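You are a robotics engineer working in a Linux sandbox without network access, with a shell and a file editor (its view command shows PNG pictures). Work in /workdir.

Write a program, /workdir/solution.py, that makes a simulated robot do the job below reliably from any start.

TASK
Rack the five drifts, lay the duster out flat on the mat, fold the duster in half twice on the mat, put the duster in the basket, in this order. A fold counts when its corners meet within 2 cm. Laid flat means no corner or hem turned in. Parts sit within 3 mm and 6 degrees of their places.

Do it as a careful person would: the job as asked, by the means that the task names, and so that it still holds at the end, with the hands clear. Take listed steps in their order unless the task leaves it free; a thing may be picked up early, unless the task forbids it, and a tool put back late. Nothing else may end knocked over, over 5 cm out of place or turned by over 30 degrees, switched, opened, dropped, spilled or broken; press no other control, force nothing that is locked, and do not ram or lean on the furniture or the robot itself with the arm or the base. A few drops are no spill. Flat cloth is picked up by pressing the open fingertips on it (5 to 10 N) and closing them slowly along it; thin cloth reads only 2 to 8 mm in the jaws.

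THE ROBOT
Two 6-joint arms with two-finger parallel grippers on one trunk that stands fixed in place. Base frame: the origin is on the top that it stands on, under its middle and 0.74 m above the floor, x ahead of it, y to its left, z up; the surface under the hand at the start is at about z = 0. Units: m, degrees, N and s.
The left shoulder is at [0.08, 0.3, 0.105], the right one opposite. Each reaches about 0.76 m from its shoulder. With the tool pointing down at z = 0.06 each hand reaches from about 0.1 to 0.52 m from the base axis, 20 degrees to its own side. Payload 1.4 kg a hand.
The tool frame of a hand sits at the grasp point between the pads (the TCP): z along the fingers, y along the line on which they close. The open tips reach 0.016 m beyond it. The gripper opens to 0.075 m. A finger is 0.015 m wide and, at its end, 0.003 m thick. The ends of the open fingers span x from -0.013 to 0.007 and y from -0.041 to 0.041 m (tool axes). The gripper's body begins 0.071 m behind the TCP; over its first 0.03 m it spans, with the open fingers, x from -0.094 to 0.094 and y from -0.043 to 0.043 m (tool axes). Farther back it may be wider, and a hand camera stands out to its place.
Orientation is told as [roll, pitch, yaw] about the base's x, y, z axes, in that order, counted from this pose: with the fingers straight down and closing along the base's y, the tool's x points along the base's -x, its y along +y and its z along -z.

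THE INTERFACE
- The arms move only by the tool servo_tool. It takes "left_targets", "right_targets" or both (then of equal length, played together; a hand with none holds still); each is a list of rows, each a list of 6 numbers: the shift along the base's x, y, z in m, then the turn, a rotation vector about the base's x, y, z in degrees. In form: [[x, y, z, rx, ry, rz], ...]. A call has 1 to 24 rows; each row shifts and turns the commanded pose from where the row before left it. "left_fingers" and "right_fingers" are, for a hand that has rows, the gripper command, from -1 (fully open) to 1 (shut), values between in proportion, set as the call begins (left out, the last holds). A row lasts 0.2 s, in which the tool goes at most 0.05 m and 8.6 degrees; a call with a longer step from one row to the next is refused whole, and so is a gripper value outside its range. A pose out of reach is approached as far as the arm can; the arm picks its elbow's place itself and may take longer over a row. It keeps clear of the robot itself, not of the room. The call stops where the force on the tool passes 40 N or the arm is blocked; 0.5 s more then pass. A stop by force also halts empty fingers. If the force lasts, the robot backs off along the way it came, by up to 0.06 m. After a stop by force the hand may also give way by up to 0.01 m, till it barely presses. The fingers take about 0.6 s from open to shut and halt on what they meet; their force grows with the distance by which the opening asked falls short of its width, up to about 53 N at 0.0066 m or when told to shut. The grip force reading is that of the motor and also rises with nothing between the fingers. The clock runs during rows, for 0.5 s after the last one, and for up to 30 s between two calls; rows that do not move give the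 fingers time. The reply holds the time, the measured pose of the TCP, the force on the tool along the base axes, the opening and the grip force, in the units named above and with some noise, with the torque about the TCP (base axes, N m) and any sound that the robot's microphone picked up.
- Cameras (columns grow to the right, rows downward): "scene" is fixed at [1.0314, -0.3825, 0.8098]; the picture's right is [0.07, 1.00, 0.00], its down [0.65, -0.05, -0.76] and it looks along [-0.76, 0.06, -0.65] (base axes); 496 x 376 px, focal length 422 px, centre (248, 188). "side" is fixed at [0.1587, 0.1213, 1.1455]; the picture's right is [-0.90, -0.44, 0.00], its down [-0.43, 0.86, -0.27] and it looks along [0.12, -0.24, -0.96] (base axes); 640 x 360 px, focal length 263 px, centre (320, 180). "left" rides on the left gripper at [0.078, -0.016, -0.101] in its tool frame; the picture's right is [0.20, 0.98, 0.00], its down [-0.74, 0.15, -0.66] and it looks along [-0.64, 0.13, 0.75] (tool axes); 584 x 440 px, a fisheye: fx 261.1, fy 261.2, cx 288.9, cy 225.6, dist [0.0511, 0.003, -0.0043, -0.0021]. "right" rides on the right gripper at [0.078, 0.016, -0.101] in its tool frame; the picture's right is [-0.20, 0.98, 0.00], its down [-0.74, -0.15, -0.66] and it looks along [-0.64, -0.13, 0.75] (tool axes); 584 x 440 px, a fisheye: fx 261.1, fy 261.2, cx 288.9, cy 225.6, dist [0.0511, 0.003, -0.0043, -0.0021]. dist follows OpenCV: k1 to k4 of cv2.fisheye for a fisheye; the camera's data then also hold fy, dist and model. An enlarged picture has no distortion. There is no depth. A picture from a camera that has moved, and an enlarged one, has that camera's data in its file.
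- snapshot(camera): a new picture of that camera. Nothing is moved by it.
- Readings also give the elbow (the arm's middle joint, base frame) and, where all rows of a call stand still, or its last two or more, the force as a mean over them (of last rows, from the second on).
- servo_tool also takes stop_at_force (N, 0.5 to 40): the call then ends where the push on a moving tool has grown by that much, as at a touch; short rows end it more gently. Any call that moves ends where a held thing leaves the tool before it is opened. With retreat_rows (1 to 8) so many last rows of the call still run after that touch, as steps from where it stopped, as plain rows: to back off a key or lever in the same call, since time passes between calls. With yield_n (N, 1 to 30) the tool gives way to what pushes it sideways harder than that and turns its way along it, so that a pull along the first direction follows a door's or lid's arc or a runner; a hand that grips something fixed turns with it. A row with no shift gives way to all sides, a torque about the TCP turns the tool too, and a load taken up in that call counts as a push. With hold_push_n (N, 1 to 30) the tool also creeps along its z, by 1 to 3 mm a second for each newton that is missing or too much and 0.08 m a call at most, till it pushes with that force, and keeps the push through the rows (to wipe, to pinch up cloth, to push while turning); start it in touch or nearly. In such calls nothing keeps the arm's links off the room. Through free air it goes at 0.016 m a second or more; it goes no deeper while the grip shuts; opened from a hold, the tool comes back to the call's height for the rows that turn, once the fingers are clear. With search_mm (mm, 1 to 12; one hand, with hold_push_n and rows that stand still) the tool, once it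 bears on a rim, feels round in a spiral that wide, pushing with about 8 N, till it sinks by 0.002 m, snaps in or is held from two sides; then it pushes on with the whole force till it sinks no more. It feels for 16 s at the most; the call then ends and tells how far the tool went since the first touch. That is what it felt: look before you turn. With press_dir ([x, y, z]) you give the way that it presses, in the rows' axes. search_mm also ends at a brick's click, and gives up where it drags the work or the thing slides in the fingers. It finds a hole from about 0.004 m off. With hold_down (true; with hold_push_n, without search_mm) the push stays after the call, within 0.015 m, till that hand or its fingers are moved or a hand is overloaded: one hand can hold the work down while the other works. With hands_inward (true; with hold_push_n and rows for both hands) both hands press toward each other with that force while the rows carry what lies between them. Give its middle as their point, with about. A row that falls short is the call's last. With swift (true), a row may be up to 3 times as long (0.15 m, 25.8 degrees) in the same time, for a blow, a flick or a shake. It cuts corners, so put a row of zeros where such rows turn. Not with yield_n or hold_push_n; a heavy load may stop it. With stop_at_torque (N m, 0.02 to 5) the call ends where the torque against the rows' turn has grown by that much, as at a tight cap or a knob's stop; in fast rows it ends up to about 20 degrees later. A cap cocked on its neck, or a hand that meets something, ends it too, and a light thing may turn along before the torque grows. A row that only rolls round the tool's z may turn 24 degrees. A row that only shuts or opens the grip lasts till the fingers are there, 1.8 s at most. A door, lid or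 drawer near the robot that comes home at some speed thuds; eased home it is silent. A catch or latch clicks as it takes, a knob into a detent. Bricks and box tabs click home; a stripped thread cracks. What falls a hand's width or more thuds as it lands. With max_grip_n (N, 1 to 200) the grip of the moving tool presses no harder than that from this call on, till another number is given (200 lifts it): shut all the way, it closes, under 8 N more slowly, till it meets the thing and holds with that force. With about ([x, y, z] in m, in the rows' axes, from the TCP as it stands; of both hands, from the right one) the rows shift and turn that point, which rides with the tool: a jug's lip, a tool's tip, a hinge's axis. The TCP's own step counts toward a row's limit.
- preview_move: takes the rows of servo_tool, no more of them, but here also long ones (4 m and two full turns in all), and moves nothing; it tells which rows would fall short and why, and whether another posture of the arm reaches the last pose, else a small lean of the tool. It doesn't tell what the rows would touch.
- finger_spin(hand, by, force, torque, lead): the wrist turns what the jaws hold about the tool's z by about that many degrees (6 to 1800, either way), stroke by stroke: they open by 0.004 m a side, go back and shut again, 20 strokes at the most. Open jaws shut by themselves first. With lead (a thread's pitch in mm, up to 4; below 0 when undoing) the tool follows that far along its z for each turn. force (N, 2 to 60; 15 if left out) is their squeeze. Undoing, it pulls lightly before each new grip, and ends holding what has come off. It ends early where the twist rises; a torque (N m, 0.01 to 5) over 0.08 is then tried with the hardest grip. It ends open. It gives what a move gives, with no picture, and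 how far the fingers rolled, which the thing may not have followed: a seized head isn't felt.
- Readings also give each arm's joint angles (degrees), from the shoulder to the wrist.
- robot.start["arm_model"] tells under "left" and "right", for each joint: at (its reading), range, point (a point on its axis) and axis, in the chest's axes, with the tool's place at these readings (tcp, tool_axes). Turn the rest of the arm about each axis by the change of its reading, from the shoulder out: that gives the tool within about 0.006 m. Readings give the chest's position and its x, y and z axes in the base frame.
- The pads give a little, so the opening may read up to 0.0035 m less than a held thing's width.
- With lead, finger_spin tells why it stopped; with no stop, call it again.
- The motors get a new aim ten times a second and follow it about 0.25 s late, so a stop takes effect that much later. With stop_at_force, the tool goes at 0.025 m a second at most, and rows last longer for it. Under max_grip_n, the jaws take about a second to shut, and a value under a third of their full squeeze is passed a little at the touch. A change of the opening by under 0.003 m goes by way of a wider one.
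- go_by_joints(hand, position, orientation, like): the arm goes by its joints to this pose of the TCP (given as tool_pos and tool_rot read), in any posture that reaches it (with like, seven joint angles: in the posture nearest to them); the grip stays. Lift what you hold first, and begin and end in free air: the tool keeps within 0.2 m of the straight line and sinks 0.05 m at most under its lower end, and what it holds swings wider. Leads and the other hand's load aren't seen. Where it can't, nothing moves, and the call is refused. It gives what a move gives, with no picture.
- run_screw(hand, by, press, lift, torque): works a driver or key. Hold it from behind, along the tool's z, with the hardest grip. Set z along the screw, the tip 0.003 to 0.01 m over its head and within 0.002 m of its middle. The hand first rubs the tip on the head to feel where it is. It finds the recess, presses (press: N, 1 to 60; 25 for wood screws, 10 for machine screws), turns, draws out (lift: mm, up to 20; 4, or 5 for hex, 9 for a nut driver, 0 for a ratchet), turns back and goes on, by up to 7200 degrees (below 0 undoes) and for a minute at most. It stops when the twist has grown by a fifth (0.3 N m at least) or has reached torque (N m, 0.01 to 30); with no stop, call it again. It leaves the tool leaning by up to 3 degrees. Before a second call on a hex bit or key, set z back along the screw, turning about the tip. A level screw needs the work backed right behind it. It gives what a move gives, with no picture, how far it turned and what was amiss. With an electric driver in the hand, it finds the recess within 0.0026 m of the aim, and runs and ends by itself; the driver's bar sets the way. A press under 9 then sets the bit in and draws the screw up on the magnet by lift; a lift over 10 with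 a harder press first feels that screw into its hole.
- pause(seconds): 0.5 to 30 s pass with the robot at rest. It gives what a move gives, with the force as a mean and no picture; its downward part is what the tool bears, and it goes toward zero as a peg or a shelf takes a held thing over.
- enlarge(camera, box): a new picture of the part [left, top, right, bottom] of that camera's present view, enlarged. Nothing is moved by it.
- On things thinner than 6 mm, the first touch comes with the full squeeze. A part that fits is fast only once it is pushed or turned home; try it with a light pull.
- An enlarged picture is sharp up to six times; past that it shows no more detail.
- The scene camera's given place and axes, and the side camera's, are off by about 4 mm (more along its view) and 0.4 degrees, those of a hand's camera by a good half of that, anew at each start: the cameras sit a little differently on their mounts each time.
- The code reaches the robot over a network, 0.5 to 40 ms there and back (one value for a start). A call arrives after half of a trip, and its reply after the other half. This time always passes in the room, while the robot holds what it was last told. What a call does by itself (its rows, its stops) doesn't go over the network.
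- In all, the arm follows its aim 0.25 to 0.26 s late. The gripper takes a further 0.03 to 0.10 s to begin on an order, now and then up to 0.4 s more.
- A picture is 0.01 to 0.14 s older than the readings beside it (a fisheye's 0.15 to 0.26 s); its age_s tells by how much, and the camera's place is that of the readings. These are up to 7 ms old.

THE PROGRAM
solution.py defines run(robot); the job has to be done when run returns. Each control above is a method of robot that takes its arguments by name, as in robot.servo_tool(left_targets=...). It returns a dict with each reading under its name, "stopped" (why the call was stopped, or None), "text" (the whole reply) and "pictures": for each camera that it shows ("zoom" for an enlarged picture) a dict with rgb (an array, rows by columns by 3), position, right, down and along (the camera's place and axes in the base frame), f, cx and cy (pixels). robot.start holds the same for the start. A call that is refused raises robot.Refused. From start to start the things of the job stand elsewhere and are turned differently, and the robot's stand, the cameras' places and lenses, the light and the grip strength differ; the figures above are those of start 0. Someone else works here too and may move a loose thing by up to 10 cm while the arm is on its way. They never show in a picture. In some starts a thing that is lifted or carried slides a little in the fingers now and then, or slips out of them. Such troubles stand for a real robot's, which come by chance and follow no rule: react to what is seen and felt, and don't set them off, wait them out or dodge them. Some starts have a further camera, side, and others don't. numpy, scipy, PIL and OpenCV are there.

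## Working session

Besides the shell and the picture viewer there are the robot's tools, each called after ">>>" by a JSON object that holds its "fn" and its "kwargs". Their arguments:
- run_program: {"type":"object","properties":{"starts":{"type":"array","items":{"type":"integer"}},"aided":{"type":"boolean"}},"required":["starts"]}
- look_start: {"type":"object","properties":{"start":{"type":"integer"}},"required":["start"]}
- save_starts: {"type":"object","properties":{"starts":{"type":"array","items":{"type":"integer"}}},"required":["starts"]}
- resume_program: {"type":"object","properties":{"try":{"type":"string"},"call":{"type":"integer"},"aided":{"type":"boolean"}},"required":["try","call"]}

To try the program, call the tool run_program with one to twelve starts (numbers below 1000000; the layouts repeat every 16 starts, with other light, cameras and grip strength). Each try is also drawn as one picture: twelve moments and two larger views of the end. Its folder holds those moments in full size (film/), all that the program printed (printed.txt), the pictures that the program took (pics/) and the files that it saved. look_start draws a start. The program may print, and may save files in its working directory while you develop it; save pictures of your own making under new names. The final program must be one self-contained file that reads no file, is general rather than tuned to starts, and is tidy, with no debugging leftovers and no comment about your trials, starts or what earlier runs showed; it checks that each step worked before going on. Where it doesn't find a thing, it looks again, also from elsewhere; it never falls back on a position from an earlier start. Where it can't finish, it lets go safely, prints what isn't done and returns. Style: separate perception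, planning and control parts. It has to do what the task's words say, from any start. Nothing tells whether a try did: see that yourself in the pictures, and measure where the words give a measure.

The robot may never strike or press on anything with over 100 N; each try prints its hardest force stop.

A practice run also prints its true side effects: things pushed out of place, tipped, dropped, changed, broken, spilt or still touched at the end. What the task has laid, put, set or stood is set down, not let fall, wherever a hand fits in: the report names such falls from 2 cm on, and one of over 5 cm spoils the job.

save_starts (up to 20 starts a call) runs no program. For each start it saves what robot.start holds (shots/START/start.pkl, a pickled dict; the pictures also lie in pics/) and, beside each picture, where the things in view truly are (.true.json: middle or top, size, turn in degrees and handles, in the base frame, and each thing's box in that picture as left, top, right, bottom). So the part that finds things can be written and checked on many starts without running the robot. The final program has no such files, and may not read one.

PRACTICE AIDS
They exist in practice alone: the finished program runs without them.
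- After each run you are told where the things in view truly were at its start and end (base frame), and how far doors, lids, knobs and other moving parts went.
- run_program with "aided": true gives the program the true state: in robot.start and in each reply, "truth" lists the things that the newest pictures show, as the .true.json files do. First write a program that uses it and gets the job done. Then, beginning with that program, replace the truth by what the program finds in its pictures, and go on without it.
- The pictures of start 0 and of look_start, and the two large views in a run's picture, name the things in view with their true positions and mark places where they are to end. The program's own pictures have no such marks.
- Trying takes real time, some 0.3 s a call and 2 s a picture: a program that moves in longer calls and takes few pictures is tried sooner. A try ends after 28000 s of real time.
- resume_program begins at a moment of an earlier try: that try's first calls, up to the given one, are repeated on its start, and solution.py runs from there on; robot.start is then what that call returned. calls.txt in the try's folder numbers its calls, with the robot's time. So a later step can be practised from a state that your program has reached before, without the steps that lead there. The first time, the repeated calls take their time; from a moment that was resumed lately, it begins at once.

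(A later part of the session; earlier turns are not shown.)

```bash
cd /workdir && cat src/64_cloth_plans.py
```

```text
# ======================================================================================
# Planning: how to hold and lay the duster
# ======================================================================================

LOOKOUT = {RIGHT: [-47, -40, 112, 79, 74, 105], LEFT: [43, 0, 70, 65, 57, 58]}
STROKE_YAW = {RIGHT: 30.0, LEFT: -10.0}
RELEASE_HEIGHT = 0.012
STROKE_MARGIN, STROKE_SPREAD = 0.038, 0.004
FOOT_SPARE = 0.145
# For the point midway between the hands: x and y from the flat duster's place, z, and the fingers' forward lean.
COURSES = {
    "diagonal": [(0.176, 0.0, 0.245, 0), (0.146, 0.0, 0.2, 0), (0.066, 0.0, 0.15, 0), (-0.054, 0.0, 0.05, 0), (-0.104, 0.0, RELEASE_HEIGHT, 0)],
    "edge": [(-0.07, -0.005, 0.31, 0), (-0.05, -0.005, 0.28, 0), (0.055, 0.0, 0.21, 0), (0.185, 0.015, 0.07, 0), (0.226, 0.02, 0.03, 0)],
    "hem": [(-0.045, -0.005, 0.28, 0), (-0.025, -0.005, 0.255, 0), (0.07, 0.0, 0.19, 0), (0.185, 0.015, 0.07, 0), (0.218, 0.02, 0.03, 0)],
    "fold": [(0.18, 0.0, 0.15, 0), (0.165, 0.0, 0.125, 10), (0.1, 0.0, 0.09, 20), (0.005, 0.0, 0.04, 30), (-0.022, 0.0, RELEASE_HEIGHT, 30)],
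}
FOLD_LEAD = {RIGHT: -0.0035, LEFT: -0.001}
# For the right fingertips in the second fold: x and y from the left open corner, z, their yaw and their forward lean.
TURNING_OVER = [(-0.1, -0.25, 0.12, -53, 0), (-0.055, -0.185, 0.16, -3, 10), (-0.025, -0.11, 0.172, 32, 25), (-0.017, -0.054, 0.158, 55, 35)]
RAISING = [(-0.09, -0.05, 0.1, 80, 30), (-0.04, -0.07, 0.168, 60, 35), TURNING_OVER[-1]]
LOWERING = [(-0.02, -0.043, 0.125, 65, 35), (-0.05, -0.042, 0.1, 75, 35), (-0.095, -0.044, 0.06, 84, 30), (-0.137, -0.029, 0.02, 92, 30)]
SCOOP_OPENING, SCOOP_DEPTH = 0.055, 0.043
TRAILING_LENGTH = 0.13


def lookout(hand, mat):
    """A pose from which the hand's camera overlooks the mat."""
    aside = mat.frame.centre[1] - FOOT[RIGHT][1] + 0.02 if hand == LEFT else 0.0
    return tool_pose(hand, LOOKOUT[hand]).moved(np.array([0.0, aside, 0.0]))


def flat_place(mat):
    """Where the duster is to lie flat: at the mat's far edge, ahead of the right arm's foot."""
    play = (mat.size - DUSTER_SIDE) / 2 - [0.0, 0.002]
    return np.clip(FOOT[RIGHT] + [1.0, 0.02], mat.frame.centre - play, mat.frame.centre + play)


class Grip(NamedTuple):
    """How a hand pinches the cloth at a tip of its outline."""
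    tip: Tip
    pose: Pose
    opening: float
    cost: float

    @property
    def yaw(self):
        return bearing(self.pose.axes[:, 1]) - 90

    @property
    def spot(self):
        return self.pose.at(TIP)[:2]


def grip_at(hand, tip, other, aim):
    """The best pinch at a tip: where the arm can, and always at a straight side, the jaws close along the rim.

    `other` is the other hand's pose; `aim` is the yaw that suits the move to come.
    """
    off, lean, _ = box_points(range(0, 360, 10 if tip.cover < 0.5 else 180), range(-20, 41, 5), (0,)).T
    yaw, askew = bearing(tip.inward) + off, np.abs(wrap(off, 180)) / 90
    spots = tip.point + column(0.022 + 0.009 * askew) * tip.inward
    options = Pose.placing(TIP, at_height(spots, CLOTH_LEVEL + 0.0001 * np.abs(lean)), attitude(yaw, lean))
    cost = (30 * (hardship(hand, options) + hardship(hand, options.moved(0.03 * UP)) + crowding({hand: options, OTHER[hand]: other}))
            + 70 * askew + 0.7 * np.abs(lean) + 0.1 * sideways(hand, options) + 0.3 * np.abs(wrap(yaw - aim)))
    best = cost.argmin()
    return Grip(tip, options.item(best), 0.055 + 0.017 * askew[best], cost[best])


def grips_at(tips, mat, aims):
    """The best pinches of both hands at once, each at its tip."""
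    pairs = []
    for first, second in (HANDS, HANDS[::-1]):
        grip = grip_at(first, tips[first], lookout(second, mat).moved(UP), aims[first])
        pairs.append({first: grip, second: grip_at(second, tips[second], grip.pose, aims[second])})
    return min(pairs, key=cost_of)


def cost_of(grips):
    return sum(grip.cost for grip in grips.values())


def holding_at(hand, xy, z, yaw, lean=0.0, towards=0.0):
    return holding_pose(hand, at_height(xy, z), leaning(lean, towards) @ attitude(yaw))


def set_lower(hand, pose, z):
    """The pose that has the fingertips no higher than z, and the hand upright enough to keep off the table."""
    lean = np.degrees(np.arccos(np.clip(-pose.axes[2, 2], -1, 1)))
    return holding_pose(hand, np.minimum(pose.at(TIP), [np.inf, np.inf, z]), leaning(min(30 - lean, 0), bearing(pose.axes[:, 2])) @ pose.axes)


class Move(NamedTuple):
    """A way to move the duster: pinches, then stretches of stations, each a pose for every hand that holds."""
    kind: str
    grips: dict
    stretches: list


def tip_to_draw(outline, passed_over, mat, basket, random):
    """The tip that is most likely a corner and can be pinched, unless it is near the point to be passed over."""
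    def doubt(tip):
        hindered = (max(0.16 - length(tip.point - FOOT[RIGHT]), 0.0) + max(tip.point[0] - mat.table_rim + 0.03, 0.0)
                    + max(0.045 - abs(basket.beyond(tip.point + 0.022 * tip.inward)), 0.0))
        return (tip.cover - 0.5 * length(tip.point - outline.middle) + 0.02 * random.normal()
                + 0.3 * (length(tip.point - passed_over) < 0.08) + 10 * hindered)

    return min([*outline.tips, Tip(outline.middle, unit(FOOT[RIGHT] - outline.middle))], key=doubt)


def drawing_out(tip, mat):
    """The move that hangs the duster from one tip and trails it across the mat, which draws out the opposite corner."""
    start, end = mat.frame.centre + [0.15, -0.33], mat.frame.centre + [0.01, 0.17]
    yaw = max(bearing(start - end), arm_bearing(RIGHT, end) - 100)
    grip = grip_at(RIGHT, tip, lookout(LEFT, mat), bearing(tip.inward))
    above = (grip.spot + mat.frame.centre + [0.15, -0.1]) / 2
    up = [(above, 0.25, (wrap(grip.yaw) + yaw) / 2), (start + [0.0, 0.1], 0.42, yaw), (start, 0.45, yaw)]
    down = [(start + share * (end - start), z, yaw) for share, z in ((0.08, 0.37), (0.45, 0.16), (0.85, 0.04), (1.0, RELEASE_HEIGHT))]
    return Move("tip", {RIGHT: grip}, [[{RIGHT: holding_at(RIGHT, *station)} for station in way] for way in (up, down)])


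def swivel_for(left, right):
    """The turn that brings two points side by side before the robot."""
    return wrap(90 - bearing(left - right))


def laying(kind, grips, span, place):
    """The move that hangs the duster between both hands and trails it onto the mat along the course of its kind."""
    left, right = grips[LEFT].spot, grips[RIGHT].spot
    swivel, middle, apart = swivel_for(left, right), (left + right) / 2, length(left - right)

    def station(centre, z, lean=0.0, share=1.0):
        half = heading(90 - (1 - share) * swivel) * min(span, apart + share * (span - apart)) / 2
        return {hand: holding_at(hand, centre - MIRROR[hand] * half, z, grip.yaw + share * swivel, lean) for hand, grip in grips.items()}

    top, *rest = np.array(COURSES[kind]) + np.append(place, [0, 0])
    up = [station(middle + share * (top[:2] - middle), rise * top[2], 0.0, share) for share, rise in ((0.2, 0.45), (0.6, 0.85), (1.0, 1.0))]
    return Move(kind, grips, [up, [station(point[:2], *point[2:]) for point in rest]])


def best_grips(pairs, mat):
    """The best pinches at one of these pairs of tips, each given as left, right and an extra cost; or None."""
    options = []
    for left, right, extra in pairs:
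        swivel = swivel_for(left.point, right.point)
        if abs(swivel) < 70 and max(left.point[0], right.point[0]) < mat.table_rim - 0.01:
            grips = grips_at({LEFT: left, RIGHT: right}, mat, {LEFT: -60 - swivel, RIGHT: -30 - swivel})
            if cost_of(grips) < 250:
                options.append((cost_of(grips) + extra, grips))
    return min(options, key=lambda option: option[0], default=(0, None))[1]


def span_of(grips):
    return length(grips[LEFT].spot - grips[RIGHT].spot)


def laying_by_diagonal(outline, mat):
    """The move that lays the duster as a triangle, held by two opposite corners, or None."""
    grips = best_grips([(left, right, 0) for left, right in itertools.permutations(outline.tips, 2)
                        if length(left.point - right.point) > 0.365 and max(left.cover, right.cover) < 0.36], mat)
    return grips and laying("diagonal", grips, min(span_of(grips) + 0.015, 0.385), mat.frame.centre + [0.053, 0.012])


def laying_by_edge(outline, mat):
    """The move that opens a triangle, held by one of its ends and by the upper layer at its apex, or None."""
    apex, pairs = outline.tip_towards(0), []
    crossing = outline.corner_crossing(apex.point, bearing(-apex.inward))
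    for end in outline.tips if crossing else []:
        bend, misfit = outline.bend_between(apex, end), length(apex.point - end.point) - DUSTER_SIDE
        if -0.07 < misfit < 0.025 and end.cover < 0.36 and bend < 0.03:
            pair = crossing.corner.deeper(0.032), end
            pairs.append((*sorted(pair, key=lambda tip: -tip.point[1]), 4000 * bend + 2000 * abs(misfit)))
    grips = best_grips(pairs, mat)
    return grips and laying("edge", grips, min(span_of(grips) + 0.003, 0.265), flat_place(mat))


def laying_by_hem(outline, mat):
    """The move that lays an open duster anew, held at both sides just behind its far hem, or None."""
    left, right = outline.tip_towards(45).point, outline.tip_towards(-45).point
    along = unit(left - right)

    def side_tip(corner, inward):
        behind = corner + (0.04 + max(corner[0] - mat.table_rim + 0.04, 0.0)) * across(along)
        return Tip(outline.nearest_inside(behind, 0.02) - 0.02 * inward, inward)

    grips = best_grips([(side_tip(left, -along), side_tip(right, along), 0)], mat) if 0.22 < length(left - right) < 0.34 else None
    return grips and laying("hem", grips, min(span_of(grips) + 0.003, 0.27), flat_place(mat))


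def since(history, *kinds):
    """The moves that came after the last one of these kinds."""
    return list(itertools.takewhile(lambda kind: kind not in kinds, reversed(history)))


def next_laying(outline, history, mat):
    """The move with both hands that opens the duster further after moves of these kinds, or None."""
    if history[-1] == "fold" or outline.area > 0.6 and since(history, "tip", "diagonal", "fold").count("hem") < 3:
        return laying_by_hem(outline, mat)
    if history[-1] == "diagonal":
        return laying_by_edge(outline, mat)
    return laying_by_diagonal(outline, mat)


def is_to_be_drawn_back(outline, history, mat):
    """Whether the duster hangs over the table's rim, or lies open but not yet on the mat."""
    strokes = since(history, "edge", "hem")
    if outline.area < 0.45 or strokes not in ([], ["back"], ["back", "back"]) or mat.beyond(outline.rim).max() < 0.016:
        return False
    return not strokes or outline.area > 0.95 or outline.rim[:, 0].min() > mat.table_rim - DUSTER_SIDE + 0.015


def pressing(spots, resting):
    """The poses in which these hands press their shut fingertips on the cloth, each at its spot."""
    paths = steered({hand: [holding_pose(hand, spot, attitude(STROKE_YAW[hand]))] for hand, spot in spots.items()}, resting)
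    return {hand: path[0] for hand, path in paths.items()}


def drawing_back(outline, mat):
    """Where the hands press on a duster that lies too far out, and where they draw it, which it follows with some lag.

    They keep away from a corner that is turned in and from the right arm's foot, and draw the hem taut between them.
    """
    frame = Frame(outline.middle, outline.yaw())
    low, high = np.percentile(frame.to_local(outline.rim), [5, 95], axis=0)
    frame.centre = frame.to_base([low[0] + DUSTER_SIDE / 2, (low[1] + high[1]) / 2])
    starts, ends = {}, {}
    for hand in HANDS:
        side = np.array([0.0, -MIRROR[hand]])
        missing = length(outline.rim - frame.to_base(DUSTER_SIDE / 2 * (side - [1.0, 0.0]))).min()
        starts[hand] = outline.nearest_inside(frame.to_base([STROKE_MARGIN - DUSTER_SIDE / 2, 0.0] + np.clip(0.155 - 1.5 * missing, 0.07, 0.135) * side), 0.02)
        ends[hand] = flat_place(mat) + frame.to_local(starts[hand]) + STROKE_SPREAD * side
    ahead, aside = ends[RIGHT] - FOOT[RIGHT]
    short = max(np.sqrt(max(FOOT_SPARE ** 2 - aside ** 2, 0.0)) - ahead, -0.012)
    return starts, {hand: end + [short, 0.0] for hand, end in ends.items()}


def first_fold(outline, mat):
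    """The move that lifts a flat duster by the middles of two sides and lays the hanging halves on each other, or None."""
    frame, tips = Frame(outline.middle, outline.yaw()), {}
    for hand in HANDS:
        crossing = outline.crossing_near(frame.to_base([0.0, -MIRROR[hand] * CHECK]), frame.yaw)
        if crossing is None:
            return None
        start, outward = crossing.point + FOLD_LEAD[hand] * crossing.ways[0], -MIRROR[hand] * crossing.ways[1]
        tips[hand] = Tip(start + outline.extent(start, outward) * outward, -outward).deeper(0.003)
    grips = grips_at(tips, mat, {LEFT: -90, RIGHT: -90})
    return laying("fold", grips, span_of(grips) + 0.003, flat_place(mat))


def second_fold(rise, corner):
    """Stretches that turn the right half over like a page, until it hangs above the left open corner, and lay it down from there."""
    return [[{RIGHT: holding_at(RIGHT, corner + [x, y], *rest)} for x, y, *rest in way] for way in (rise, LOWERING)]


def scooping(tip):
    """The pose in which one right fingertip stands on the mat before a tip of the outline, and the other on the cloth."""
    spot = at_height(tip.point + (SCOOP_DEPTH - SCOOP_OPENING / 2) * tip.inward, CLOTH_LEVEL)
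    return within_reach(RIGHT, Pose.placing(TIP, spot, leaning(5, bearing(tip.inward)) @ attitude(bearing(tip.inward) + 90)))


def stowing(start, facing, basket):
    """Stations that tow the folded duster by a corner, which points to the bearing `facing`, into a corner of the basket.

    The hand keeps low, where the layers stay together, and turns as the duster swings round behind it.
    """
    diagonal = Frame(basket.frame.centre, 120 + wrap(basket.frame.yaw + 15, 90))
    marks = [start, start + 0.13 * heading(facing - 85), diagonal.to_base([-0.12, -0.03]), diagonal.to_base([0.08, 0.0])]
    way = BPoly(np.array(marks)[:, None], [0, 1])(np.linspace(0, 1, 13))
    stations = []
    for last, point in zip(way, way[1:]):
        facing += np.degrees((point - last) @ across(heading(facing)) / TRAILING_LENGTH)
        z = min(np.interp(basket.beyond(point), [0.02, 0.12], [0.085, 0.04]), 0.02 + 1.2 * length(point - way[-1]))
        stations.append({RIGHT: holding_at(RIGHT, point, z, facing - 90)})
    return stations
```

```bash
cd /workdir && cat src/45_duster.py src/70_control.py
```

```text
# ======================================================================================
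# Perception: the duster
# ======================================================================================

DUSTER_SIDE = 0.31
CHECK = DUSTER_SIDE / 4
CLOTH_LEVEL, FOLDED_LEVEL = MAT_TOP + 0.002, MAT_TOP + 0.005
OUTLINE_EXCESS = 0.002
TIP_RADIUS = 0.035


def is_duster(rgb):
    return (yellowness(rgb) > 0.27) & (greenness(rgb) < 0.02)


def duster_mask(views, places, z, witnesses=1):
    """Where at level z enough views show the duster, and none shows the mat or the table."""
    seen = bare = 0
    for view in views:
        rgb, shown = view.look_up(at_height(places, z))
        seen, bare = seen + (shown & is_duster(rgb)), bare + (shown & ~is_duster(rgb) & (rgb[..., 0] < 150))
    return (seen >= witnesses) & (bare == 0)


def red_lines(views, chart, level):
    """How strongly each cell of the chart shows a line of the duster's check; sharp and steep views count most."""
    points, total, weights = at_height(chart.places(), level + 0.002), 0.0, 1e-6
    for view in views:
        rgb, shown = view.look_up(points)
        cloth = 1.0 * ndimage.binary_erosion(shown & is_duster(rgb), iterations=2)
        fine, broad = (ndimage.gaussian_filter(cloth * greenness(rgb), blur) / (ndimage.gaussian_filter(cloth, blur) + 1e-6)
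                       for blur in np.array([0.001, 0.005]) / chart.cell)
        pixels = np.abs(np.linalg.det(np.stack(np.gradient(view.project(points), chart.cell, axis=(0, 1)), axis=-1)))
        slant = length(points[..., :2] - view.position[:2]) / view.position[2]
        weight = cloth * pixels / (1 + pixels * (0.002 * slant) ** 2)
        total, weights = total + weight * (broad - fine), weights + weight
    return total / weights


class Tip(NamedTuple):
    """A point where the outline sticks out. Cloth covers a quarter of a disc round a right-angled one."""
    point: np.ndarray
    inward: np.ndarray
    cover: float = 0.5
    rim_index: int = 0

    def deeper(self, depth):
        return self._replace(point=self.point + depth * self.inward)


class Crossing(NamedTuple):
    """Where two lines of the check cross, and the ways in which they run."""
    point: np.ndarray
    ways: np.ndarray

    @property
    def corner(self):
        """The corner that lies one square of the check farther on."""
        return Tip(self.point + CHECK * self.ways.sum(axis=0), -unit(self.ways.sum(axis=0)), 0.25)


class Outline:
    """The duster as seen from above."""

    def __init__(self, chart, mask, views, level):
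        self.chart, self.mask, self.views, self.level = chart, mask, views, level
        self.cells = chart.places()[mask]
        self.middle = self.cells.mean(axis=0)
        self.area = len(self.cells) * (chart.cell / DUSTER_SIDE) ** 2
        pixels = max(cv2.findContours(mask.astype(np.uint8), cv2.RETR_EXTERNAL, cv2.CHAIN_APPROX_NONE)[0], key=len)[:, 0]
        self.rim = chart.place(pixels)
        disc = length(Chart.around(np.zeros(2), TIP_RADIUS, chart.cell).places()) < TIP_RADIUS
        cover = read_at(mean_over(mask, disc), pixels) + np.linspace(0, 1e-5, len(pixels))
        sharpest = (cover == ndimage.minimum_filter1d(cover, int(0.07 / chart.cell), mode="wrap")) & (cover < 0.46)
        self.tips = [Tip(self.rim[i], self.inward_at(self.rim[i]), cover[i], i) for i in np.flatnonzero(sharpest)]

    def inward_at(self, point):
        return unit(self.cells[length(self.cells - point) < 1.3 * TIP_RADIUS].mean(axis=0) - point)

    def rim_between(self, first, second):
        """The shorter stretch of the rim from one tip to another."""
        steps = int(wrap(second.rim_index - first.rim_index, len(self.rim)))
        return self.rim.take(first.rim_index + np.sign(steps) * np.arange(abs(steps) + 1), axis=0, mode="wrap")

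    def bend_between(self, first, second):
        """How far the rim strays from the straight line between two tips."""
        return np.abs((self.rim_between(first, second) - first.point) @ across(unit(second.point - first.point))).max()

    def outermost(self, outward):
        """The point of the rim that lies farthest towards this bearing, or one for each of many."""
        return self.rim[np.argmax(self.rim @ heading(outward).T, axis=0)]

    def sides(self):
        """The width and the length of the smallest rectangle round the outline."""
        return np.sort(cv2.minAreaRect((1000 * self.rim).astype(np.float32))[1]) / 1000

    def tip_towards(self, outward):
        index = np.argmax(self.rim @ heading(outward))
        return min(self.tips, key=lambda tip: abs(wrap(tip.rim_index - index, len(self.rim))))

    def nearest_inside(self, point, depth):
        """The place nearest to a point among those that lie this deep within the outline."""
        depths = ndimage.distance_transform_edt(self.mask)[self.mask] * self.chart.cell
        return self.cells[np.argmin(length(self.cells - point) + 10 * np.maximum(depth - depths, 0.0))]

    def yaw(self):
        """How far the check is turned."""
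        lines = red_lines(self.views, Chart.around(self.middle, 0.13, 0.001), self.level)
        slope = ndimage.gaussian_filter(lines, 1.5, order=(1, 0)) + 1j * ndimage.gaussian_filter(lines, 1.5, order=(0, 1))
        return np.angle(np.sum(slope ** 4 / (np.abs(slope) ** 2 + 1e-12)), deg=True) / 4

    def crossing_near(self, place, yaw):
        """The crossing of the check that lies nearest to a place, with its lines about along and across `yaw`; or None."""
        chart, window = Chart.around(place, 0.09, 0.001), Chart.around(np.zeros(2), 0.04, 0.001).places()
        lines = np.minimum(red_lines(self.views, chart, self.level), 0.05)
        ways = heading(yaw + np.array([[0.0], [90.0]]) + np.arange(-24, 25))
        scores = np.array([[mean_over(lines, np.exp(-(window @ across(way) / 0.001) ** 2) * (length(window) < 0.04))
                            for way in fan] for fan in ways])
        near = np.abs(Frame(place, yaw).to_local(chart.places())).max(axis=-1) < CHECK / 2
        strength = near * np.sqrt(scores.max(axis=1).clip(0.0).prod(axis=0))
        row, col = np.unravel_index(strength.argmax(), strength.shape)
        if strength.max() < 0.01:
            return None
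        return Crossing(chart.place([col, row]), np.array([fan[score[:, row, col].argmax()] for fan, score in zip(ways, scores)]))

    def corner_crossing(self, corner, outward):
        """The upper layer's last crossing before a corner of the outline that points to this bearing; or None."""
        return self.crossing_near(corner - 1.9 * CHECK * heading(outward), outward - 45)

    def extent(self, start, way):
        """How far the outline goes on from a place within it."""
        cells = Frame(start, bearing(way)).to_local(self.cells)
        return np.sum((cells[:, 0] > 0) * np.maximum(1 - np.abs(cells[:, 1]) / 0.015, 0.0)) * self.chart.cell ** 2 / 0.015

    def margins(self, crossing):
        """How far lower layers stick out at the two hems that meet in the corner beyond this crossing."""
        return np.array([self.extent(crossing.point + CHECK / 2 * other, way) - CHECK - OUTLINE_EXCESS
                         for way, other in (crossing.ways, crossing.ways[::-1])]).clip(0.0)


def cloth_chart(mat):
    return Chart(mat.frame.centre - [0.27, 0.36], mat.frame.centre + [0.27, 0.62], 0.0015)


def find_duster(views, mat, rack, level=CLOTH_LEVEL):
    """The duster's outline in these views, or None."""
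    chart = cloth_chart(mat)
    places = chart.places()
    mask = duster_mask(views, places, level)
    for z in (0.012, 0.02):
        mask |= duster_mask(views, places, z, witnesses=3)
    mask &= (rack.beyond(places) > 0.012) & (places[..., 0] < mat.table_rim)
    mask = ndimage.binary_opening(ndimage.binary_fill_holes(ndimage.binary_closing(mask, iterations=2)))
    labels, count = ndimage.label(mask)
    sizes = np.bincount(labels[mask], minlength=1)
    return Outline(chart, labels == sizes.argmax(), views, level) if sizes.max() * chart.cell ** 2 > 0.004 else None


def has_moved(before, after, mat):
    """Whether the duster has left one place for another between two views of a fixed camera."""
    places = at_height(cloth_chart(mat).places()[::2, ::2], CLOTH_LEVEL)
    (then, shown_then), (now, shown_now) = before.look_up(places), after.look_up(places)
    change = (shown_then & shown_now) * (1 * is_duster(now) - is_duster(then))
    return all(ndimage.binary_erosion(change == sign).sum() > 25 for sign in (-1, 1))


def line_offset(view, pose):
    """How far along the tool's y a line of the check lies from the middle between the open fingertips, which stand on the cloth."""
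    offsets = np.linspace(-0.04, 0.04, 161)
    strip = pose.position + box_points((0.004,), offsets, np.linspace(0.008, 0.013, 6)) @ pose.axes.T
    rgb = view.look_up(strip.reshape(len(offsets), -1, 3))[0].mean(axis=1)
    runs = ndimage.label(is_duster(rgb))[0]
    offsets = offsets - offsets[runs == runs[len(runs) // 2]].mean()
    redness = ndimage.gaussian_filter1d(greenness(rgb), 3, order=2)
    return offsets[np.argmax(redness * (np.abs(offsets) < 0.017))]


def is_spread(outline):
    """Whether the outline is the full square, with no corner or hem missing."""
    corners = outline.outermost(outline.yaw() + np.arange(45, 360, 90))
    return (outline.area > 1.015 and length(corners - np.roll(corners, 1, axis=0)).min() > 0.3
            and length(corners[:2] - corners[2:]).min() > 0.43)


def open_corners(outline):
    """For both ends of a halved duster: the upper corner, and how far beyond it the lower one is seen to lie; or None."""
    yaw = outline.yaw()
    right, left = (outline.crossing_near(outline.middle + CHECK * heading(yaw + 2 * side), yaw + side - 45) for side in (-45, 45))
    if not (right and left and 0.42 < outline.area < 0.62):
        return None
    (right_side, right_hem), (left_hem, left_side) = outline.margins(right), outline.margins(left)
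    aside = (left_side - right_side) * heading(yaw + 90)
    return [(right.corner, right_hem * heading(yaw) + aside), (left.corner, left_hem * heading(yaw) + aside)]


def overshoot(outline, corner):
    """How far the upper half of a duster folded twice reaches past this open corner of the lower half.

    The check tells it best; where the upper half is rumpled, the place of the crease does.
    """
    by_crease = 2 * (outline.outermost(-45)[1] - corner[1] + OUTLINE_EXCESS) + DUSTER_SIDE
    crossing = outline.crossing_near(corner - CHECK, 0.0)
    if crossing and abs(crossing.corner.point[1] - corner[1] - by_crease) < 0.025:
        return crossing.corner.point - corner
    return np.array([0.0, by_crease])


def is_quartered(outline, open_bearing):
    """Whether the outline is a square of half the side, with the upper layer reaching into its open corner."""
    corner = outline.outermost(open_bearing)
    crossing = outline.crossing_near(outline.middle, bearing(corner - outline.middle) - 45)
    return crossing and length(crossing.corner.point - corner) < 0.016 and outline.sides()[1] < 0.177 and outline.area > 0.23


# ======================================================================================
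# Control
# ======================================================================================

FAST, SLOW, CREEP = 0.2, 0.1, 0.03
TRAVEL_HEIGHT = 0.1
MOST_SHORTFALL = 0.02
JOINT_LAG = np.array([0.35, 1.15, 1.15, 1.1, 0.8, 0.8])


class Arm:
    """One arm: what it reads, where it truly is, and how far each joint's command leads its reading."""

    def __init__(self, hand, reply):
        self.hand = hand
        self.error = ArmError(hand)
        self.lag = JOINT_LAG.copy()
        self.lead = np.zeros(6)
        self.free = True
        self.take_readings(reply)

    def take_readings(self, reply):
        axes = Rotation.from_euler("xyz", reply[f"{self.hand}_tool_rot"], degrees=True).as_matrix() @ FINGERS_DOWN
        self.read = Pose(np.array(reply[f"{self.hand}_tool_pos"]), axes)
        self.angles = joint_angles(self.hand, self.read)
        self.opening = reply[f"{self.hand}_grip_width"]

    @property
    def pose(self):
        return self.read.changed(self.error.of_tool(self.read))

    def angles_for(self, pose):
        """What the joints read when the tool truly is at this pose."""
        read = pose
        for _ in range(3):
            read = pose.changed(-self.error.of_tool(read))
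        return np.clip(joint_angles(self.hand, within_reach(self.hand, read, 3.0)), JOINT_LOW + 2, JOINT_HIGH - 3)

    def commands_for(self, course):
        """The joint commands, from the present one on, that lead the joints along a course in spite of friction."""
        lead, commands = np.clip(self.lead, -self.lag, self.lag), [self.angles + self.lead]
        for angles, change in zip(course, np.diff(course, axis=0, prepend=[self.angles])):
            lead = np.clip(lead + 60 * change * np.abs(change), -self.lag, self.lag)
            commands.append(np.clip(angles + lead, JOINT_LOW, JOINT_HIGH - 1))
        return np.array(commands)

    def note_move(self, reply, command, free):
        """Takes in the reply to a move that ended at this command. Moves through free air show how great the lags are."""
        before, lead_before = self.angles, self.lead
        self.take_readings(reply)
        self.error.forget_play(np.abs(self.angles - before))
        lead = np.zeros(6) if reply["stopped"] else command - self.angles
        if free and self.free:
            turned_back = (lead * lead_before < -0.2 * self.lag ** 2) & ((self.angles - before) * lead > 0.1 * self.lag)
            self.lag = np.clip(self.lag + 0.4 * turned_back * (np.abs(lead) - self.lag), 0.6 * JOINT_LAG, 1.4 * JOINT_LAG)
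        self.lead, self.free = np.clip(lead, -self.lag, self.lag) if free else lead, free


class Rig:
    """The robot, moved in true poses and giving pictures that are tied to the table."""

    def __init__(self, robot):
        self.robot = robot
        self.arms = {hand: Arm(hand, robot.start) for hand in HANDS}
        self.fixed = {name: View(picture) for name, picture in robot.start["pictures"].items() if name not in HANDS}
        self.slab = None

    def pose(self, hand):
        return self.arms[hand].pose

    def poses(self):
        return {hand: self.pose(hand) for hand in HANDS}

    def opening(self, hand):
        return self.arms[hand].opening

    def servo(self, rows, opening, **options):
        """Sends each hand's rows; `opening` is None, one width for all of these hands or a width for each."""
        for hand in rows:
            options[f"{hand}_targets"] = np.asarray(rows[hand], float).tolist()
            if opening is not None:
                width = opening[hand] if isinstance(opening, dict) else opening
                options[f"{hand}_fingers"] = float(np.clip(1 - 2 * width / JAW_SPAN, -1, 1))
        return self.robot.servo_tool(**options)

    def move(self, paths, speed=FAST, opening=None, free=True, onward=False, **options):
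        """Takes each hand through its poses, to end in free air or in touch. Returns whether the move ran to its end.

        A move `onward` begins at its first pose, which the hand was told before and may not have reached.
        """
        courses = {hand: np.array([self.arms[hand].angles, *map(self.arms[hand].angles_for, path)][onward:])
                   for hand, path in paths.items()}
        courses, now = timed(courses, speed), {hand: arm.read for hand, arm in self.arms.items()}
        room = gap_between_arms({**now, **{hand: tool_pose(hand, course) for hand, course in courses.items()}}).min()
        if room < min(ARM_SPARE / 3, gap_between_arms(now) - 0.005):
            return False
        commands = in_short_rows({hand: self.arms[hand].commands_for(course) for hand, course in courses.items()})
        done, rows, shortfall = 0, len(next(iter(commands.values()))) - 1, 0.0
        while done < rows:
            reply = self.servo({hand: rows_along(hand, angles[done:done + 25]) for hand, angles in commands.items()}, opening, **options)
            short = re.search(r"out of reach.*?row (\d+).*?short by ([\d.]+) m", reply["text"])
            done = done + int(short[1]) if short else min(done + 24, rows)
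            for hand, angles in commands.items():
                self.arms[hand].note_move(reply, angles[done], free and not short)
            shortfall += max(float(short[2]), 0.003) if short else 0.0
            if reply["stopped"] or shortfall > MOST_SHORTFALL:
                return False
        return True

    def line(self, *stations, speed=SLOW, **options):
        """Takes the hands straight from station to station, each a pose for every hand that moves."""
        now = self.poses()
        paths = {hand: straight(hand, now[hand], *(station[hand] for station in stations), count=2 + 6 // len(stations))
                 for hand in stations[0]}
        return self.move(steered(paths, now), speed, **options)

    def travel(self, goals, opening=None):
        """Takes the hands to their goals, over all that lies on the table."""
        def raised(poses):
            return {hand: within_reach(hand, pose.moved(max(TRAVEL_HEIGHT - pose.at(TIP)[2], 0.0) * UP))
                    for hand, pose in poses.items()}

        now = self.poses()
        above_now, above_goals = raised({hand: now[hand] for hand in goals}), raised(goals)
        return all(self.move({hand: straight(hand, now[hand], above_now[hand], count=3) + path
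                              + straight(hand, above_goals[hand], goals[hand], count=3)
                              for hand, path in paths.items()}, opening=opening)
                   for paths in swings({**now, **above_now}, above_goals))

    def withdraw(self, goals):
        """Takes the open hands to their goals; arms that are hemmed in first make room."""
        for _ in range(4):
            if self.travel(goals, JAW_SPAN):
                return
            for hand in goals:
                self.move({hand: [roomier(hand, self.poses())]}, SLOW)

    def settle(self, goals, within=0.002, tries=3):
        """Corrects what is left between the hands, in free air, and their goals."""
        for _ in range(tries):
            off = {hand: [goal] for hand, goal in goals.items() if length(goal.at(TIP) - self.pose(hand).at(TIP)) > within}
            if not off:
                break
            self.move(off, CREEP)

    def hold(self, hands, rows=1, opening=None, shift=(0.0, 0.0), **options):
        """Keeps the hands' commands as they are, but for a level shift, for some rows, as for the fingers to move."""
        reply = self.servo({hand: np.tile([*shift, 0, 0, 0, 0], (rows, 1)) / rows for hand in hands}, opening, **options)
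        for hand in hands:
            self.arms[hand].take_readings(reply)

    def tie_to(self, slab):
        """Has all further pictures tied to this slab, or to none."""
        self.slab = slab
        for arm in self.arms.values():
            arm.error.loosen()

    def view(self, camera, picture):
        view = View(picture)
        view.hide(TRUNK_PARTS)
        for hand, arm in self.arms.items():
            view.hide(arm_parts(hand, arm.read if hand == camera else arm.pose, arm.opening, hand != camera))
        if camera in HANDS:
            self.arms[camera].error.learn(view, self.arms[camera].read, self.slab)
        elif self.slab:
            tie(view, self.slab, view.position, np.zeros(6), np.diag(np.repeat([0.008, 1.1], 3) ** 2))
        return view

    def look(self, camera):
        return self.view(camera, self.robot.snapshot(camera=camera)["pictures"][camera])

    def look_closer(self, camera, point, radius):
        """An enlarged view of what lies within `radius` of a point."""
        whole = self.look(camera) if camera in HANDS else self.fixed[camera]
        size = np.array(whole.clear.shape[::-1])
        pixels = whole.project(point + at_height(radius * heading(np.arange(0, 360, 30)), 0.0))
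        half = min((np.ptp(pixels, axis=0) / size).max(), 1.0) * size / 2
        middle = np.clip((pixels.min(axis=0) + pixels.max(axis=0)) / 2, half, size - half)
        box = np.append(middle - half, middle + half).round().astype(int).tolist()
        return self.view(camera, self.robot.enlarge(camera=camera, box=box)["pictures"]["zoom"])


def rows_along(hand, angles):
    return tool_pose(hand, angles[:-1]).step_to(tool_pose(hand, angles[1:]))


def in_short_rows(commands):
    """Each hand's joint commands, with more put in wherever a row would be too long for the robot."""
    rows = np.array([rows_along(hand, angles) for hand, angles in commands.items()])
    pieces = 1 + np.maximum(length(rows[..., :3]) / 0.049, length(rows[..., 3:]) / 8.4).max(axis=0).astype(int)
    return {hand: np.vstack([angles[:1], *(np.linspace(a, b, n + 1)[1:] for a, b, n in zip(angles, angles[1:], pieces))])
            for hand, angles in commands.items()}
```

```bash
cd /workdir && cat src/60_paths.py exp/k0.py exp/g0.py exp/t1.py exp/t3.py exp/b1.py exp/w0.py exp/m1.py var mk; cat exp/devlib.py
```

```text
# ======================================================================================
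# Planning: paths
# ======================================================================================

JOINT_SPARE = 7.0
BODY_SPARE, ARM_SPARE, AXIS_SPARE = 0.032, 0.038, 0.07
SWING_POSES = 12


def hardship(hand, poses):
    """Zero for poses that the arm takes with room to spare; grows with what is missing."""
    return (np.maximum(JOINT_SPARE - joint_room(hand, poses), 0.0)
            + 400 * np.maximum(BODY_SPARE - gap_to_body(hand, poses), 0.0)
            + 200 * np.maximum(AXIS_SPARE - length(poses.at(WRIST_IN_TOOL)[..., :2] - FOOT[hand]), 0.0))


def crowding(poses):
    """Zero where the two arms, at these poses, have room between them; grows with what is missing."""
    return 400 * np.maximum(ARM_SPARE - gap_between_arms(poses), 0.0)


def shifted(poses, shift):
    return {hand: pose.moved(shift) for hand, pose in poses.items()}


def holding_pose(hand, tip, axes):
    """The pose that puts the fingertips at `tip`, as near to the given axes as the arm can take it."""
    lean, towards, twist = box_points(range(0, 90, 6), range(0, 360, 30), range(-90, 91, 15)).T
    options = Pose.placing(TIP, tip, leaning(lean, towards + arm_bearing(hand, tip)) @ turn(column(twist) * UP) @ axes)
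    return options.item(np.argmin(30 * hardship(hand, options) + lean + 1.2 * np.abs(twist)))


def within_reach(hand, pose, spare=JOINT_SPARE - 1):
    """The pose with the fingers leant away from the shoulder, no more than the arm needs to get there."""
    options = Pose.placing(TIP, pose.at(TIP), leaning(np.arange(100.0), arm_bearing(hand, pose.position)) @ pose.axes)
    return options.item(np.argmax(np.minimum(joint_room(hand, options), spare) - 0.02 * np.arange(100)))


def roomier(hand, poses):
    """A pose, a short turn of the joints away and no lower, in which the arm has more room."""
    angles = joint_angles(hand, poses[hand]) + np.random.default_rng(0).uniform(-12, 12, (300, 6))
    options = tool_pose(hand, np.clip(angles, JOINT_LOW + JOINT_SPARE, JOINT_HIGH - JOINT_SPARE))
    room = np.minimum(gap_to_body(hand, options), gap_between_arms({**poses, hand: options}))
    return options.item(np.argmax(room + 3 * np.minimum(options.at(TIP)[:, 2] - poses[hand].at(TIP)[2] - 0.01, 0.0)))


def stooping(hand, pose, angle):
    """The pose with the whole arm turned down about its shoulder."""
    return tool_pose(hand, joint_angles(hand, pose) + angle * np.eye(6)[1])


def straight(hand, *poses, count=8):
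    """Poses along the straight lines from the first pose through the others."""
    return [within_reach(hand, start.changed(share * start.step_to(end)))
            for start, end in zip(poses, poses[1:]) for share in np.arange(1, count + 1) / count]


def steered(paths, resting):
    """The paths with the tools turned about their fingertips, smoothly and no more than is needed for room.

    A hand without a path stays at its pose in `resting`.
    """
    stacks = {hand: Pose.stacked(path) for hand, path in paths.items()}
    count = len(next(iter(paths.values())))

    def turned(x):
        return {hand: Pose.placing(TIP, stack.at(TIP), turn(turns) @ stack.axes)
                for (hand, stack), turns in zip(stacks.items(), x.reshape(count, -1, 3).swapaxes(0, 1))}

    def misfit(x):
        poses, turns = {**resting, **turned(x)}, x.reshape(count, -1)
        lacks = np.stack([crowding(poses), *(hardship(hand, poses[hand]) for hand in paths)], axis=1)
        return np.hstack([15 * lacks, 0.5 * turns, 2 * np.diff(turns, axis=0, prepend=0)]).ravel()

    x = np.zeros(3 * count * len(paths))
    if misfit(x).max() > 10:
        links = np.kron(np.eye(count) + np.eye(count, k=-1), np.ones((1 + 7 * len(paths), 3 * len(paths))))
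        x = least_squares(misfit, x, jac_sparsity=links, x_scale=20.0, ftol=1e-3, max_nfev=25).x
    return {hand: [stack.item(i) for i in range(count)] for hand, stack in turned(x).items()}


def swing(hand, start, end, other):
    """Poses along a curve of the joints from start to end that keeps clear of the body and the other arm.

    `other` is the pose of the other hand. The fingertips stay as high as at the lower end.
    """
    first, last = joint_angles(hand, start), joint_angles(hand, end)
    floor = min(start.at(TIP)[2], end.at(TIP)[2]) - 0.005
    share = column(np.linspace(0, 1, SWING_POSES + 1)[1:-1])
    bows = np.random.default_rng(0).normal(size=(200, 1, 6)) * np.linspace(0, 50, 200)[:, None, None]
    for tried in (bows[:1], bows):
        courses = first + share * (last - first) + 4 * share * (1 - share) * tried
        poses = tool_pose(hand, np.clip(courses, JOINT_LOW + JOINT_SPARE, JOINT_HIGH - JOINT_SPARE))
        room = np.min([gap_to_body(hand, poses) - BODY_SPARE, poses.at(TIP)[..., 2] - floor,
                       gap_between_arms({hand: poses, OTHER[hand]: other}) - ARM_SPARE], axis=0)
        missing = np.maximum(-room, 0.0).sum(axis=1)
        if missing[0] < 0.005:
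            break
    best = np.argmin(3000 * missing + length(tried[:, 0]))
    return [poses.item((best, i)) for i in range(len(share))] + [end]


def swings(starts, goals):
    """Moves, each a path for one hand or both, that take the hands from `starts` to `goals` without meeting."""
    plans = []
    for order in itertools.permutations(goals):
        poses, paths, room = dict(starts), {}, ARM_SPARE
        for hand in order:
            paths[hand] = swing(hand, starts[hand], goals[hand], poses[OTHER[hand]])
            room = min(room, gap_between_arms({**poses, hand: Pose.stacked(paths[hand])}).min())
            poses[hand] = goals[hand]
        if len(paths) == 1 or gap_between_arms({hand: Pose.stacked(paths[hand]) for hand in HANDS}).min() > ARM_SPARE:
            return [paths]
        plans.append((room, [{hand: paths[hand]} for hand in order]))
    return max(plans, key=lambda plan: plan[0])[1]


def timed(courses, speed):
    """For each hand's course of joint angles, the angles after each row of a move that starts and ends gently."""
    def resampled(course, shares):
        return np.stack([np.interp(shares, np.linspace(0, 1, len(course)), joint) for joint in course.T], axis=1)

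    shares = np.linspace(0, 1, 200)
    times = []
    for hand, course in courses.items():
        angles = resampled(course, shares)
        steps = tool_pose(hand, angles[:-1]).step_to(tool_pose(hand, angles[1:]))
        times += [length(steps[:, :3]) / speed, length(steps[:, 3:]) / 40.0, np.abs(np.diff(angles, axis=0)).max(axis=1) / 60.0]
    clock = np.append(0.0, np.cumsum(np.max(times, axis=0) + 1e-6))
    for count in itertools.count(2):
        pace = np.minimum(np.minimum(np.arange(1, count + 1) / 2, np.arange(count, 0, -1) ** 1.5 / 8), 1.0)
        if 0.2 * pace.sum() >= clock[-1]:
            moments = np.interp(np.cumsum(pace) / pace.sum() * clock[-1], clock, shares)
            return {hand: resampled(course, moments) for hand, course in courses.items()}
def ex(s): return dict(mat=s.mat.frame.__dict__,rack=s.rack.frame.__dict__)
def spread():
    t=SPY.truth.get('duster')
    if not t: return ''
    c=np.array(t['own_corners']); return ' '.join(f'{i}{j}:{1000*length(c[i]-c[j]):.0f}' for i,j in itertools.combinations(range(4),2) if length(c[i]-c[j])<0.1)+f' open {t["lies_open"]}'
PHASE=['state']
def before(cls,name):
    old=getattr(cls,name)
    def deco(f):
        def g(s,*a,**k):
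            f(s,*a,**k); return old(s,*a,**k)
        setattr(cls,name,g)
    return deco
for _n in ('flatten','fold','fold_again','stow'):
    @before(Dusting,_n)
    def _(s,*a,_n=_n): PHASE[0]='state' if _n=='flatten' else _n; log('PHASE',_n,spread())
@after(Dusting,'stow')
def _(s,r,*a): log('PHASE done',spread())
@after(Dusting,'glance')
def _(s,r,*a):
    cloth_truth('STATE'); keep(PHASE[0],s.views,**ex(s))
    if r: log('  area',round(r.area,2),mm(r.sides()),spread(),*([[(mm(t.point),round(float(t.cover),2)) for t in r.tips]] if PHASE[0]=='state' else []))
KIND=[None]
def noted(f):
    def g(*a):
        move=f(*a)
        if move: KIND[0]=move.kind; log('MOVED',move.kind,True,{h:(mm(g.spot),round(g.yaw),round(float(np.degrees(np.arccos(min(1,-g.pose.axes[2,2]))))),round(float(g.opening),3),round(g.cost)) for h,g in move.grips.items()})
        return move
    return g
laying=noted(laying); drawing_out=noted(drawing_out)
@after(Dusting,'stroke')
def _(s,r,starts,ends,*a): log('STROKED',{h:(mm(starts[h]),mm(ends[h]-starts[h]),mm(s.rig.pose(h).at(TIP)[:2]-ends[h])) for h in ends})
@after(Dusting,'shut_on_cloth')
def _(s,r,hands,*a): log('  shut',{h:(s.rig.opening(h),SPY.last[h+'_grasp_force']) for h in hands})
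@before(Dusting,'shut_on_cloth')
def _(s,hands,*a):
    log('  down',{h:(mm(s.rig.pose(h).at(TIP)),tilt(s.rig,h)) for h in hands})
_lo=line_offset
def line_offset(v,p):
    r=_lo(v,p); log('  SAY line',mm(p.at(TIP)),'x offset',mm(r*p.axes[0,1])); keep('tip',[v],pose=(p.position,p.axes)); return r
@after(Rig,'move')
def _(s,r,*a,**k):
    if STROKING[0] and k.get('free') is False: log('  drag',r,{h:(mm(s.pose(h).at(TIP)),SPY.last[h+'_wrist_force'],s.arms[h].angles.round().tolist(),s.arms[h].lead.round().tolist()) for h in a[0]})
STROKING=[0]
before(Dusting,'stroke')(lambda *a:STROKING.insert(0,1)); after(Dusting,'stroke')(lambda *a:STROKING.insert(0,0))
_oc=open_corners
def open_corners(o):
    r=_oc(o); t=SPY.truth.get('duster')
    if r and t:
        c=np.array(t['own_corners'])
        for k,(corner,shift) in enumerate(r):
            p=c[np.argsort(length(c[:,:2]-corner.point))[:2]]; p=p[p[:,2].argsort()]
            log('  OPEN',k,mm(shift),'true',mm(p[0]-p[1]),'upper err',mm(corner.point-p[1,:2]))
    return r
def layers(ref=None):
    t=SPY.truth.get('duster')
    if not t: return ''
    c=np.array(t['own_corners']); c=c[c[:,2].argsort()]; ref=c[:,:2].mean(axis=0) if ref is None else ref
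    return f'{(1000*(c-at_height(ref,0.0))).round().astype(int).tolist()} max {round(1000*max(length(a-b) for a in c for b in c))} xy {round(1000*max(length((a-b)[:2]) for a in c for b in c))}'
_ov=overshoot
def overshoot(o,corner):
    r=_ov(o,corner); log('  OVER',mm(r),'crease',mm(2*(o.outermost(-45)[1]-corner[1]+OUTLINE_EXCESS)+DUSTER_SIDE),layers(corner)); return r
_iq=is_quartered
def is_quartered(o,b):
    r=_iq(o,b); corner=o.outermost(b); cr=o.crossing_near(o.middle,bearing(corner-o.middle)-45)
    log('  QUART',bool(r),cr and round(1000*length(cr.corner.point-corner)),mm(o.sides()),round(o.area,3),layers()); return r
@before(Dusting,'pat')
def _(s,*a): s.rig.look('scene'); log('PATTED before',layers())
@after(Dusting,'pat')
def _(s,r,*a):
    if PHASE[0]=='stow':
        s.rig.withdraw({RIGHT:lookout(RIGHT,s.mat)}); keep('basket',[s.rig.look_closer(c,at_height(s.basket.frame.centre,0.0),0.17) for c in ('scene',RIGHT,LEFT)],basket=s.basket.frame.__dict__,**ex(s)); log('BASKET',layers())
@after(Dusting,'scoop')
def _(s,r,*a): keep('tip',[s.rig.look_closer('scene',s.rig.pose(RIGHT).at(TIP),0.2)]); log('SCOOPED',layers())
def setup(robot):
    rig=Rig(robot)
    mat=find_slab(Mat,rig.look_closer('scene',np.array([0.22,-0.25,0]),0.35),Chart.around(np.array([0.22,-0.25]),0.35,0.005)) or Mat(Frame(np.array(SPY.truth['mat']['top'][:2]),0.0)); rig.tie_to(mat)
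    rack=Rack(Frame(mat.frame.centre+[-0.005,-0.335],0.0))
    return Dusting(rig,mat,rack)
def racked(robot):
    rig=Rig(robot); rack=search_for(rig,Rack,np.array([0.24,-0.6]),0.24,(-88,-40,-65))
    try:
        if not globals().get('SKIP'): Racking(rig,rack).run()
    except GiveUp as e: print('Not racked',e)
    log('RACKED')
    return Dusting(rig,search_for(rig,Mat,np.array([0.22,-0.25]),0.35,(-47,0,30)),rack)
def corner_tips(o):
    """near-right, far-right, far-left, near-left"""
    return [max(o.tips,key=lambda t:t.point@d) for d in ([-1,-1],[1,-1],[1,1],[-1,1])]
def peek(D,tag='peek'): keep(tag,[D.rig.look_closer('scene',at_height(D.mat.frame.centre+[0.08,0],0.05),0.27)],mat=D.mat.frame.__dict__); cloth_truth(tag)
@after(Rig,"hold")
def _(s,r,hands,*a,**k):
    if 'hold_push_n' in k and k.get('opening') is None: log('  press',{h:(mm(s.pose(h).at(TIP)),SPY.last[h+'_wrist_force'][2],tilt(s,h)) for h in hands})
def tilt(rig,h): return round(float(np.degrees(rig.pose(h).axes[2,1])),1)
VAR=dict()
def main(robot):
    D=setup(robot); D.history=['hem','back']
    D.stow(D.fold_again(D.fold(D.survey())))
VAR=dict(flat=1,peak=[(-0.015,-0.065,0.16,55,35)],down=[(-0.013,-0.045,0.148,60,35),(-0.013,-0.03,0.13,65,35),(-0.05,-0.032,0.1,75,35),(-0.095,-0.04,0.06,84,30),(-0.137,-0.029,0.02,92,30)])
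def main(robot):
    D=setup(robot); rig=D.rig; FOLD_LEAD.update(VAR.get("lead",{}))
    if VAR.get('flat'): corner=D.fold(D.survey()); log('SAY folded')
    else:
        D.holding={RIGHT}; PHASE[0]='x'; upper,shift=open_corners(D.outline())[1]; corner=upper.point+shift/2
    PHASE[0]='fold_again'
    for part in [TURNING_OVER[:VAR.get('keep',3)]+VAR['peak']]+[[p] for p in VAR['down']]:
        st=[{RIGHT:holding_at(RIGHT,corner+[x,y],*r)} for x,y,*r in part]; D.carry(st); rig.look(RIGHT); rig.settle(st[-1],0.004,1)
        keep('z',[rig.look_closer('scene',at_height(corner-[0.05,0.07],0.05),0.15)]); log('SAY',mm(rig.pose(RIGHT).at(TIP)-at_height(corner,0.0)),layers(corner))
    o=D.outline(FOLDED_LEVEL); overshoot(o,corner); is_quartered(o,45)
    if VAR.get('pat'):
        D.release([RIGHT],0.02)
        for p in VAR['pat']: D.pat(RIGHT,corner+p)
        o=D.survey(FOLDED_LEVEL); is_quartered(o,45); keep('z',[rig.look_closer('scene',at_height(corner-[0.05,0.07],0.05),0.15)])
VAR=dict(lead=dict(left=0.0,right=-0.002),w=0.06)
def hung(D):
    D.rig.look('scene'); c=np.array(SPY.truth['duster']['own_corners'])
    for h in HANDS:
        t=D.rig.pose(h).at(TIP); p=c[np.argsort(length(c-t))[:2]]; p=p[p[:,0].argsort()]; log('SAY',h,'near/far',mm(length(p-t)),mm(p[0]-t),mm(p[1]-t))
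def main(robot):
    D=setup(robot); rig=D.rig; FOLD_LEAD.update(VAR.get('lead',{})); o=D.survey(); PHASE[0]='fold'
    move=first_fold(o,D.mat)
    def centre(s,poses):
        for h in poses: line_offset(rig.look_closer(h,rig.pose(h).at(TIP),0.05),rig.pose(h))
    if not VAR.get('centre'): Dusting.centre_on_line=centre
    grips={h:g._replace(opening=VAR.get('w',0.055)) for h,g in move.grips.items()}
    D.pinch(grips,o,True)
    for h in HANDS: keep('z',[rig.look_closer(h,rig.pose(h).at(TIP),0.05)])
    P=at_height(flat_place(D.mat)+[0.12,0],0.05)
    D.carry(move.stretches[0]); hung(D); zoom(D,p=P)
    for part in (move.stretches[1][:2],move.stretches[1][2:]): D.carry(part); hung(D); zoom(D,p=P)
    D.release([LEFT]); rig.withdraw({LEFT:lookout(LEFT,D.mat)}); open_corners(D.outline())
def zoom(D,tag='z',r=0.2,cams=('scene',),p=None):
    p=at_height(flat_place(D.mat)+[0.06,0],0.04) if p is None else p
    for c in cams: keep(tag,[D.rig.look_closer(c,p,r)])
    cloth_truth(tag); log(spread())
def main(robot): real_run(robot)
@before(Dusting,'survey')
def _(s,*a):
    if SPY.t>1150 and PHASE[0]=='state': raise GiveUp('time')
#!/bin/bash
# ./var file "k=v,..."  : sets VAR in exp/file and builds
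cd /workdir; sed -i "s/^VAR=dict(.*/VAR=dict($2)/" exp/$1.py; ./mk r0 g0 k0 w0 $3 $1
#!/bin/bash
# ./mk eN  -> dev build ; ./mk -> final build
cd /workdir
if [ -z "$1" ]; then cat src/*.py > solution.py; else cat src/*.py exp/devlib.py $(for a in "$@"; do echo exp/$a.py; done) > solution.py; fi
python3 lint.py


# ---------------- development only ----------------
import pickle, time, traceback
real_run=run
np.set_printoptions(suppress=True,linewidth=200,precision=3)
_LOG=open('log.txt','w')
def log(*a): print(f'[{SPY.t:.0f}s #{SPY.n}]',*a,file=_LOG,flush=True)
class Spy:
    def __init__(s,robot):
        global SPY; SPY=s
        s.r=robot; s.Refused=robot.Refused; s.start=dict(robot.start); s.t=0; s.n=0; s.truth={}; s.last={}; s.t0=time.time()
        s.see(s.start)
        if 'left_tool_pos' not in s.start: s.start.update({k:v for k,v in s.pause(seconds=0.5).items() if k!='pictures'})
        s.start['pictures']=dict(s.start.get('pictures') or {}); s.start['pictures'].pop('zoom',None)
        if 'scene' not in s.start['pictures']:
            for c in ('scene','side'): s.start['pictures'].update(s.snapshot(camera=c)['pictures'])
        s.start['pictures']=dict(sorted(s.start['pictures'].items()))
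    def see(s,r):
        s.t=r.get('time_s',s.t); s.last.update({k:v for k,v in r.items() if k!='pictures'})
        for t in r.get('truth') or []: s.truth[t['name']]=t
    def __getattr__(s,name):
        def f(**k):
            r=getattr(s.r,name)(**k); s.n+=1; s.see(r)
            if r.get('stopped'): log('  STOPPED:',r['stopped'])
            for l in r['text'].split('\n'):
                if not l.startswith(('left_','right_','time_s','chest','taken','left joints','right joints','stops so','stopped in')) and 'times;' not in l: log('  txt:',l[:200],*([r.get('left_joint angles'),r.get('right_joint angles')] if 'reach' in l else []))
            return r
        return f
def pack(v):
    d=dict(v.__dict__); d['rgb']=cv2.imencode('.png',v.rgb.astype(np.uint8))[1]; d['clear']=cv2.imencode('.png',v.clear)[1]; return d
def keep(tag,views,**extra):
    with open('views.pkl','ab') as f: pickle.dump((tag,SPY.n,[pack(v) for v in views],dict(SPY.truth),extra),f)
def cloth_truth(tag=''):
    t=SPY.truth.get('duster')
    if t: log(tag,'TRUE',t['own_corners'],t['lies_open'],t['top_z']); return np.array(t['own_corners'])
def show(rig,h,tag=''):
    log(tag,h,rig.pose(h).at(TIP),'w',rig.opening(h),'F',SPY.last.get(h+'_wrist_force'),'g',SPY.last.get(h+'_grasp_force'))
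def run(robot):
    try: main(Spy(robot))
    except Exception as e:
        log(traceback.format_exc()); print('CRASH',repr(e)[:200],[(f.name,f.lineno) for f in traceback.extract_tb(e.__traceback__)][-4:])
    print('real',round(time.time()-SPY.t0),'cpu',round(time.process_time()))
```

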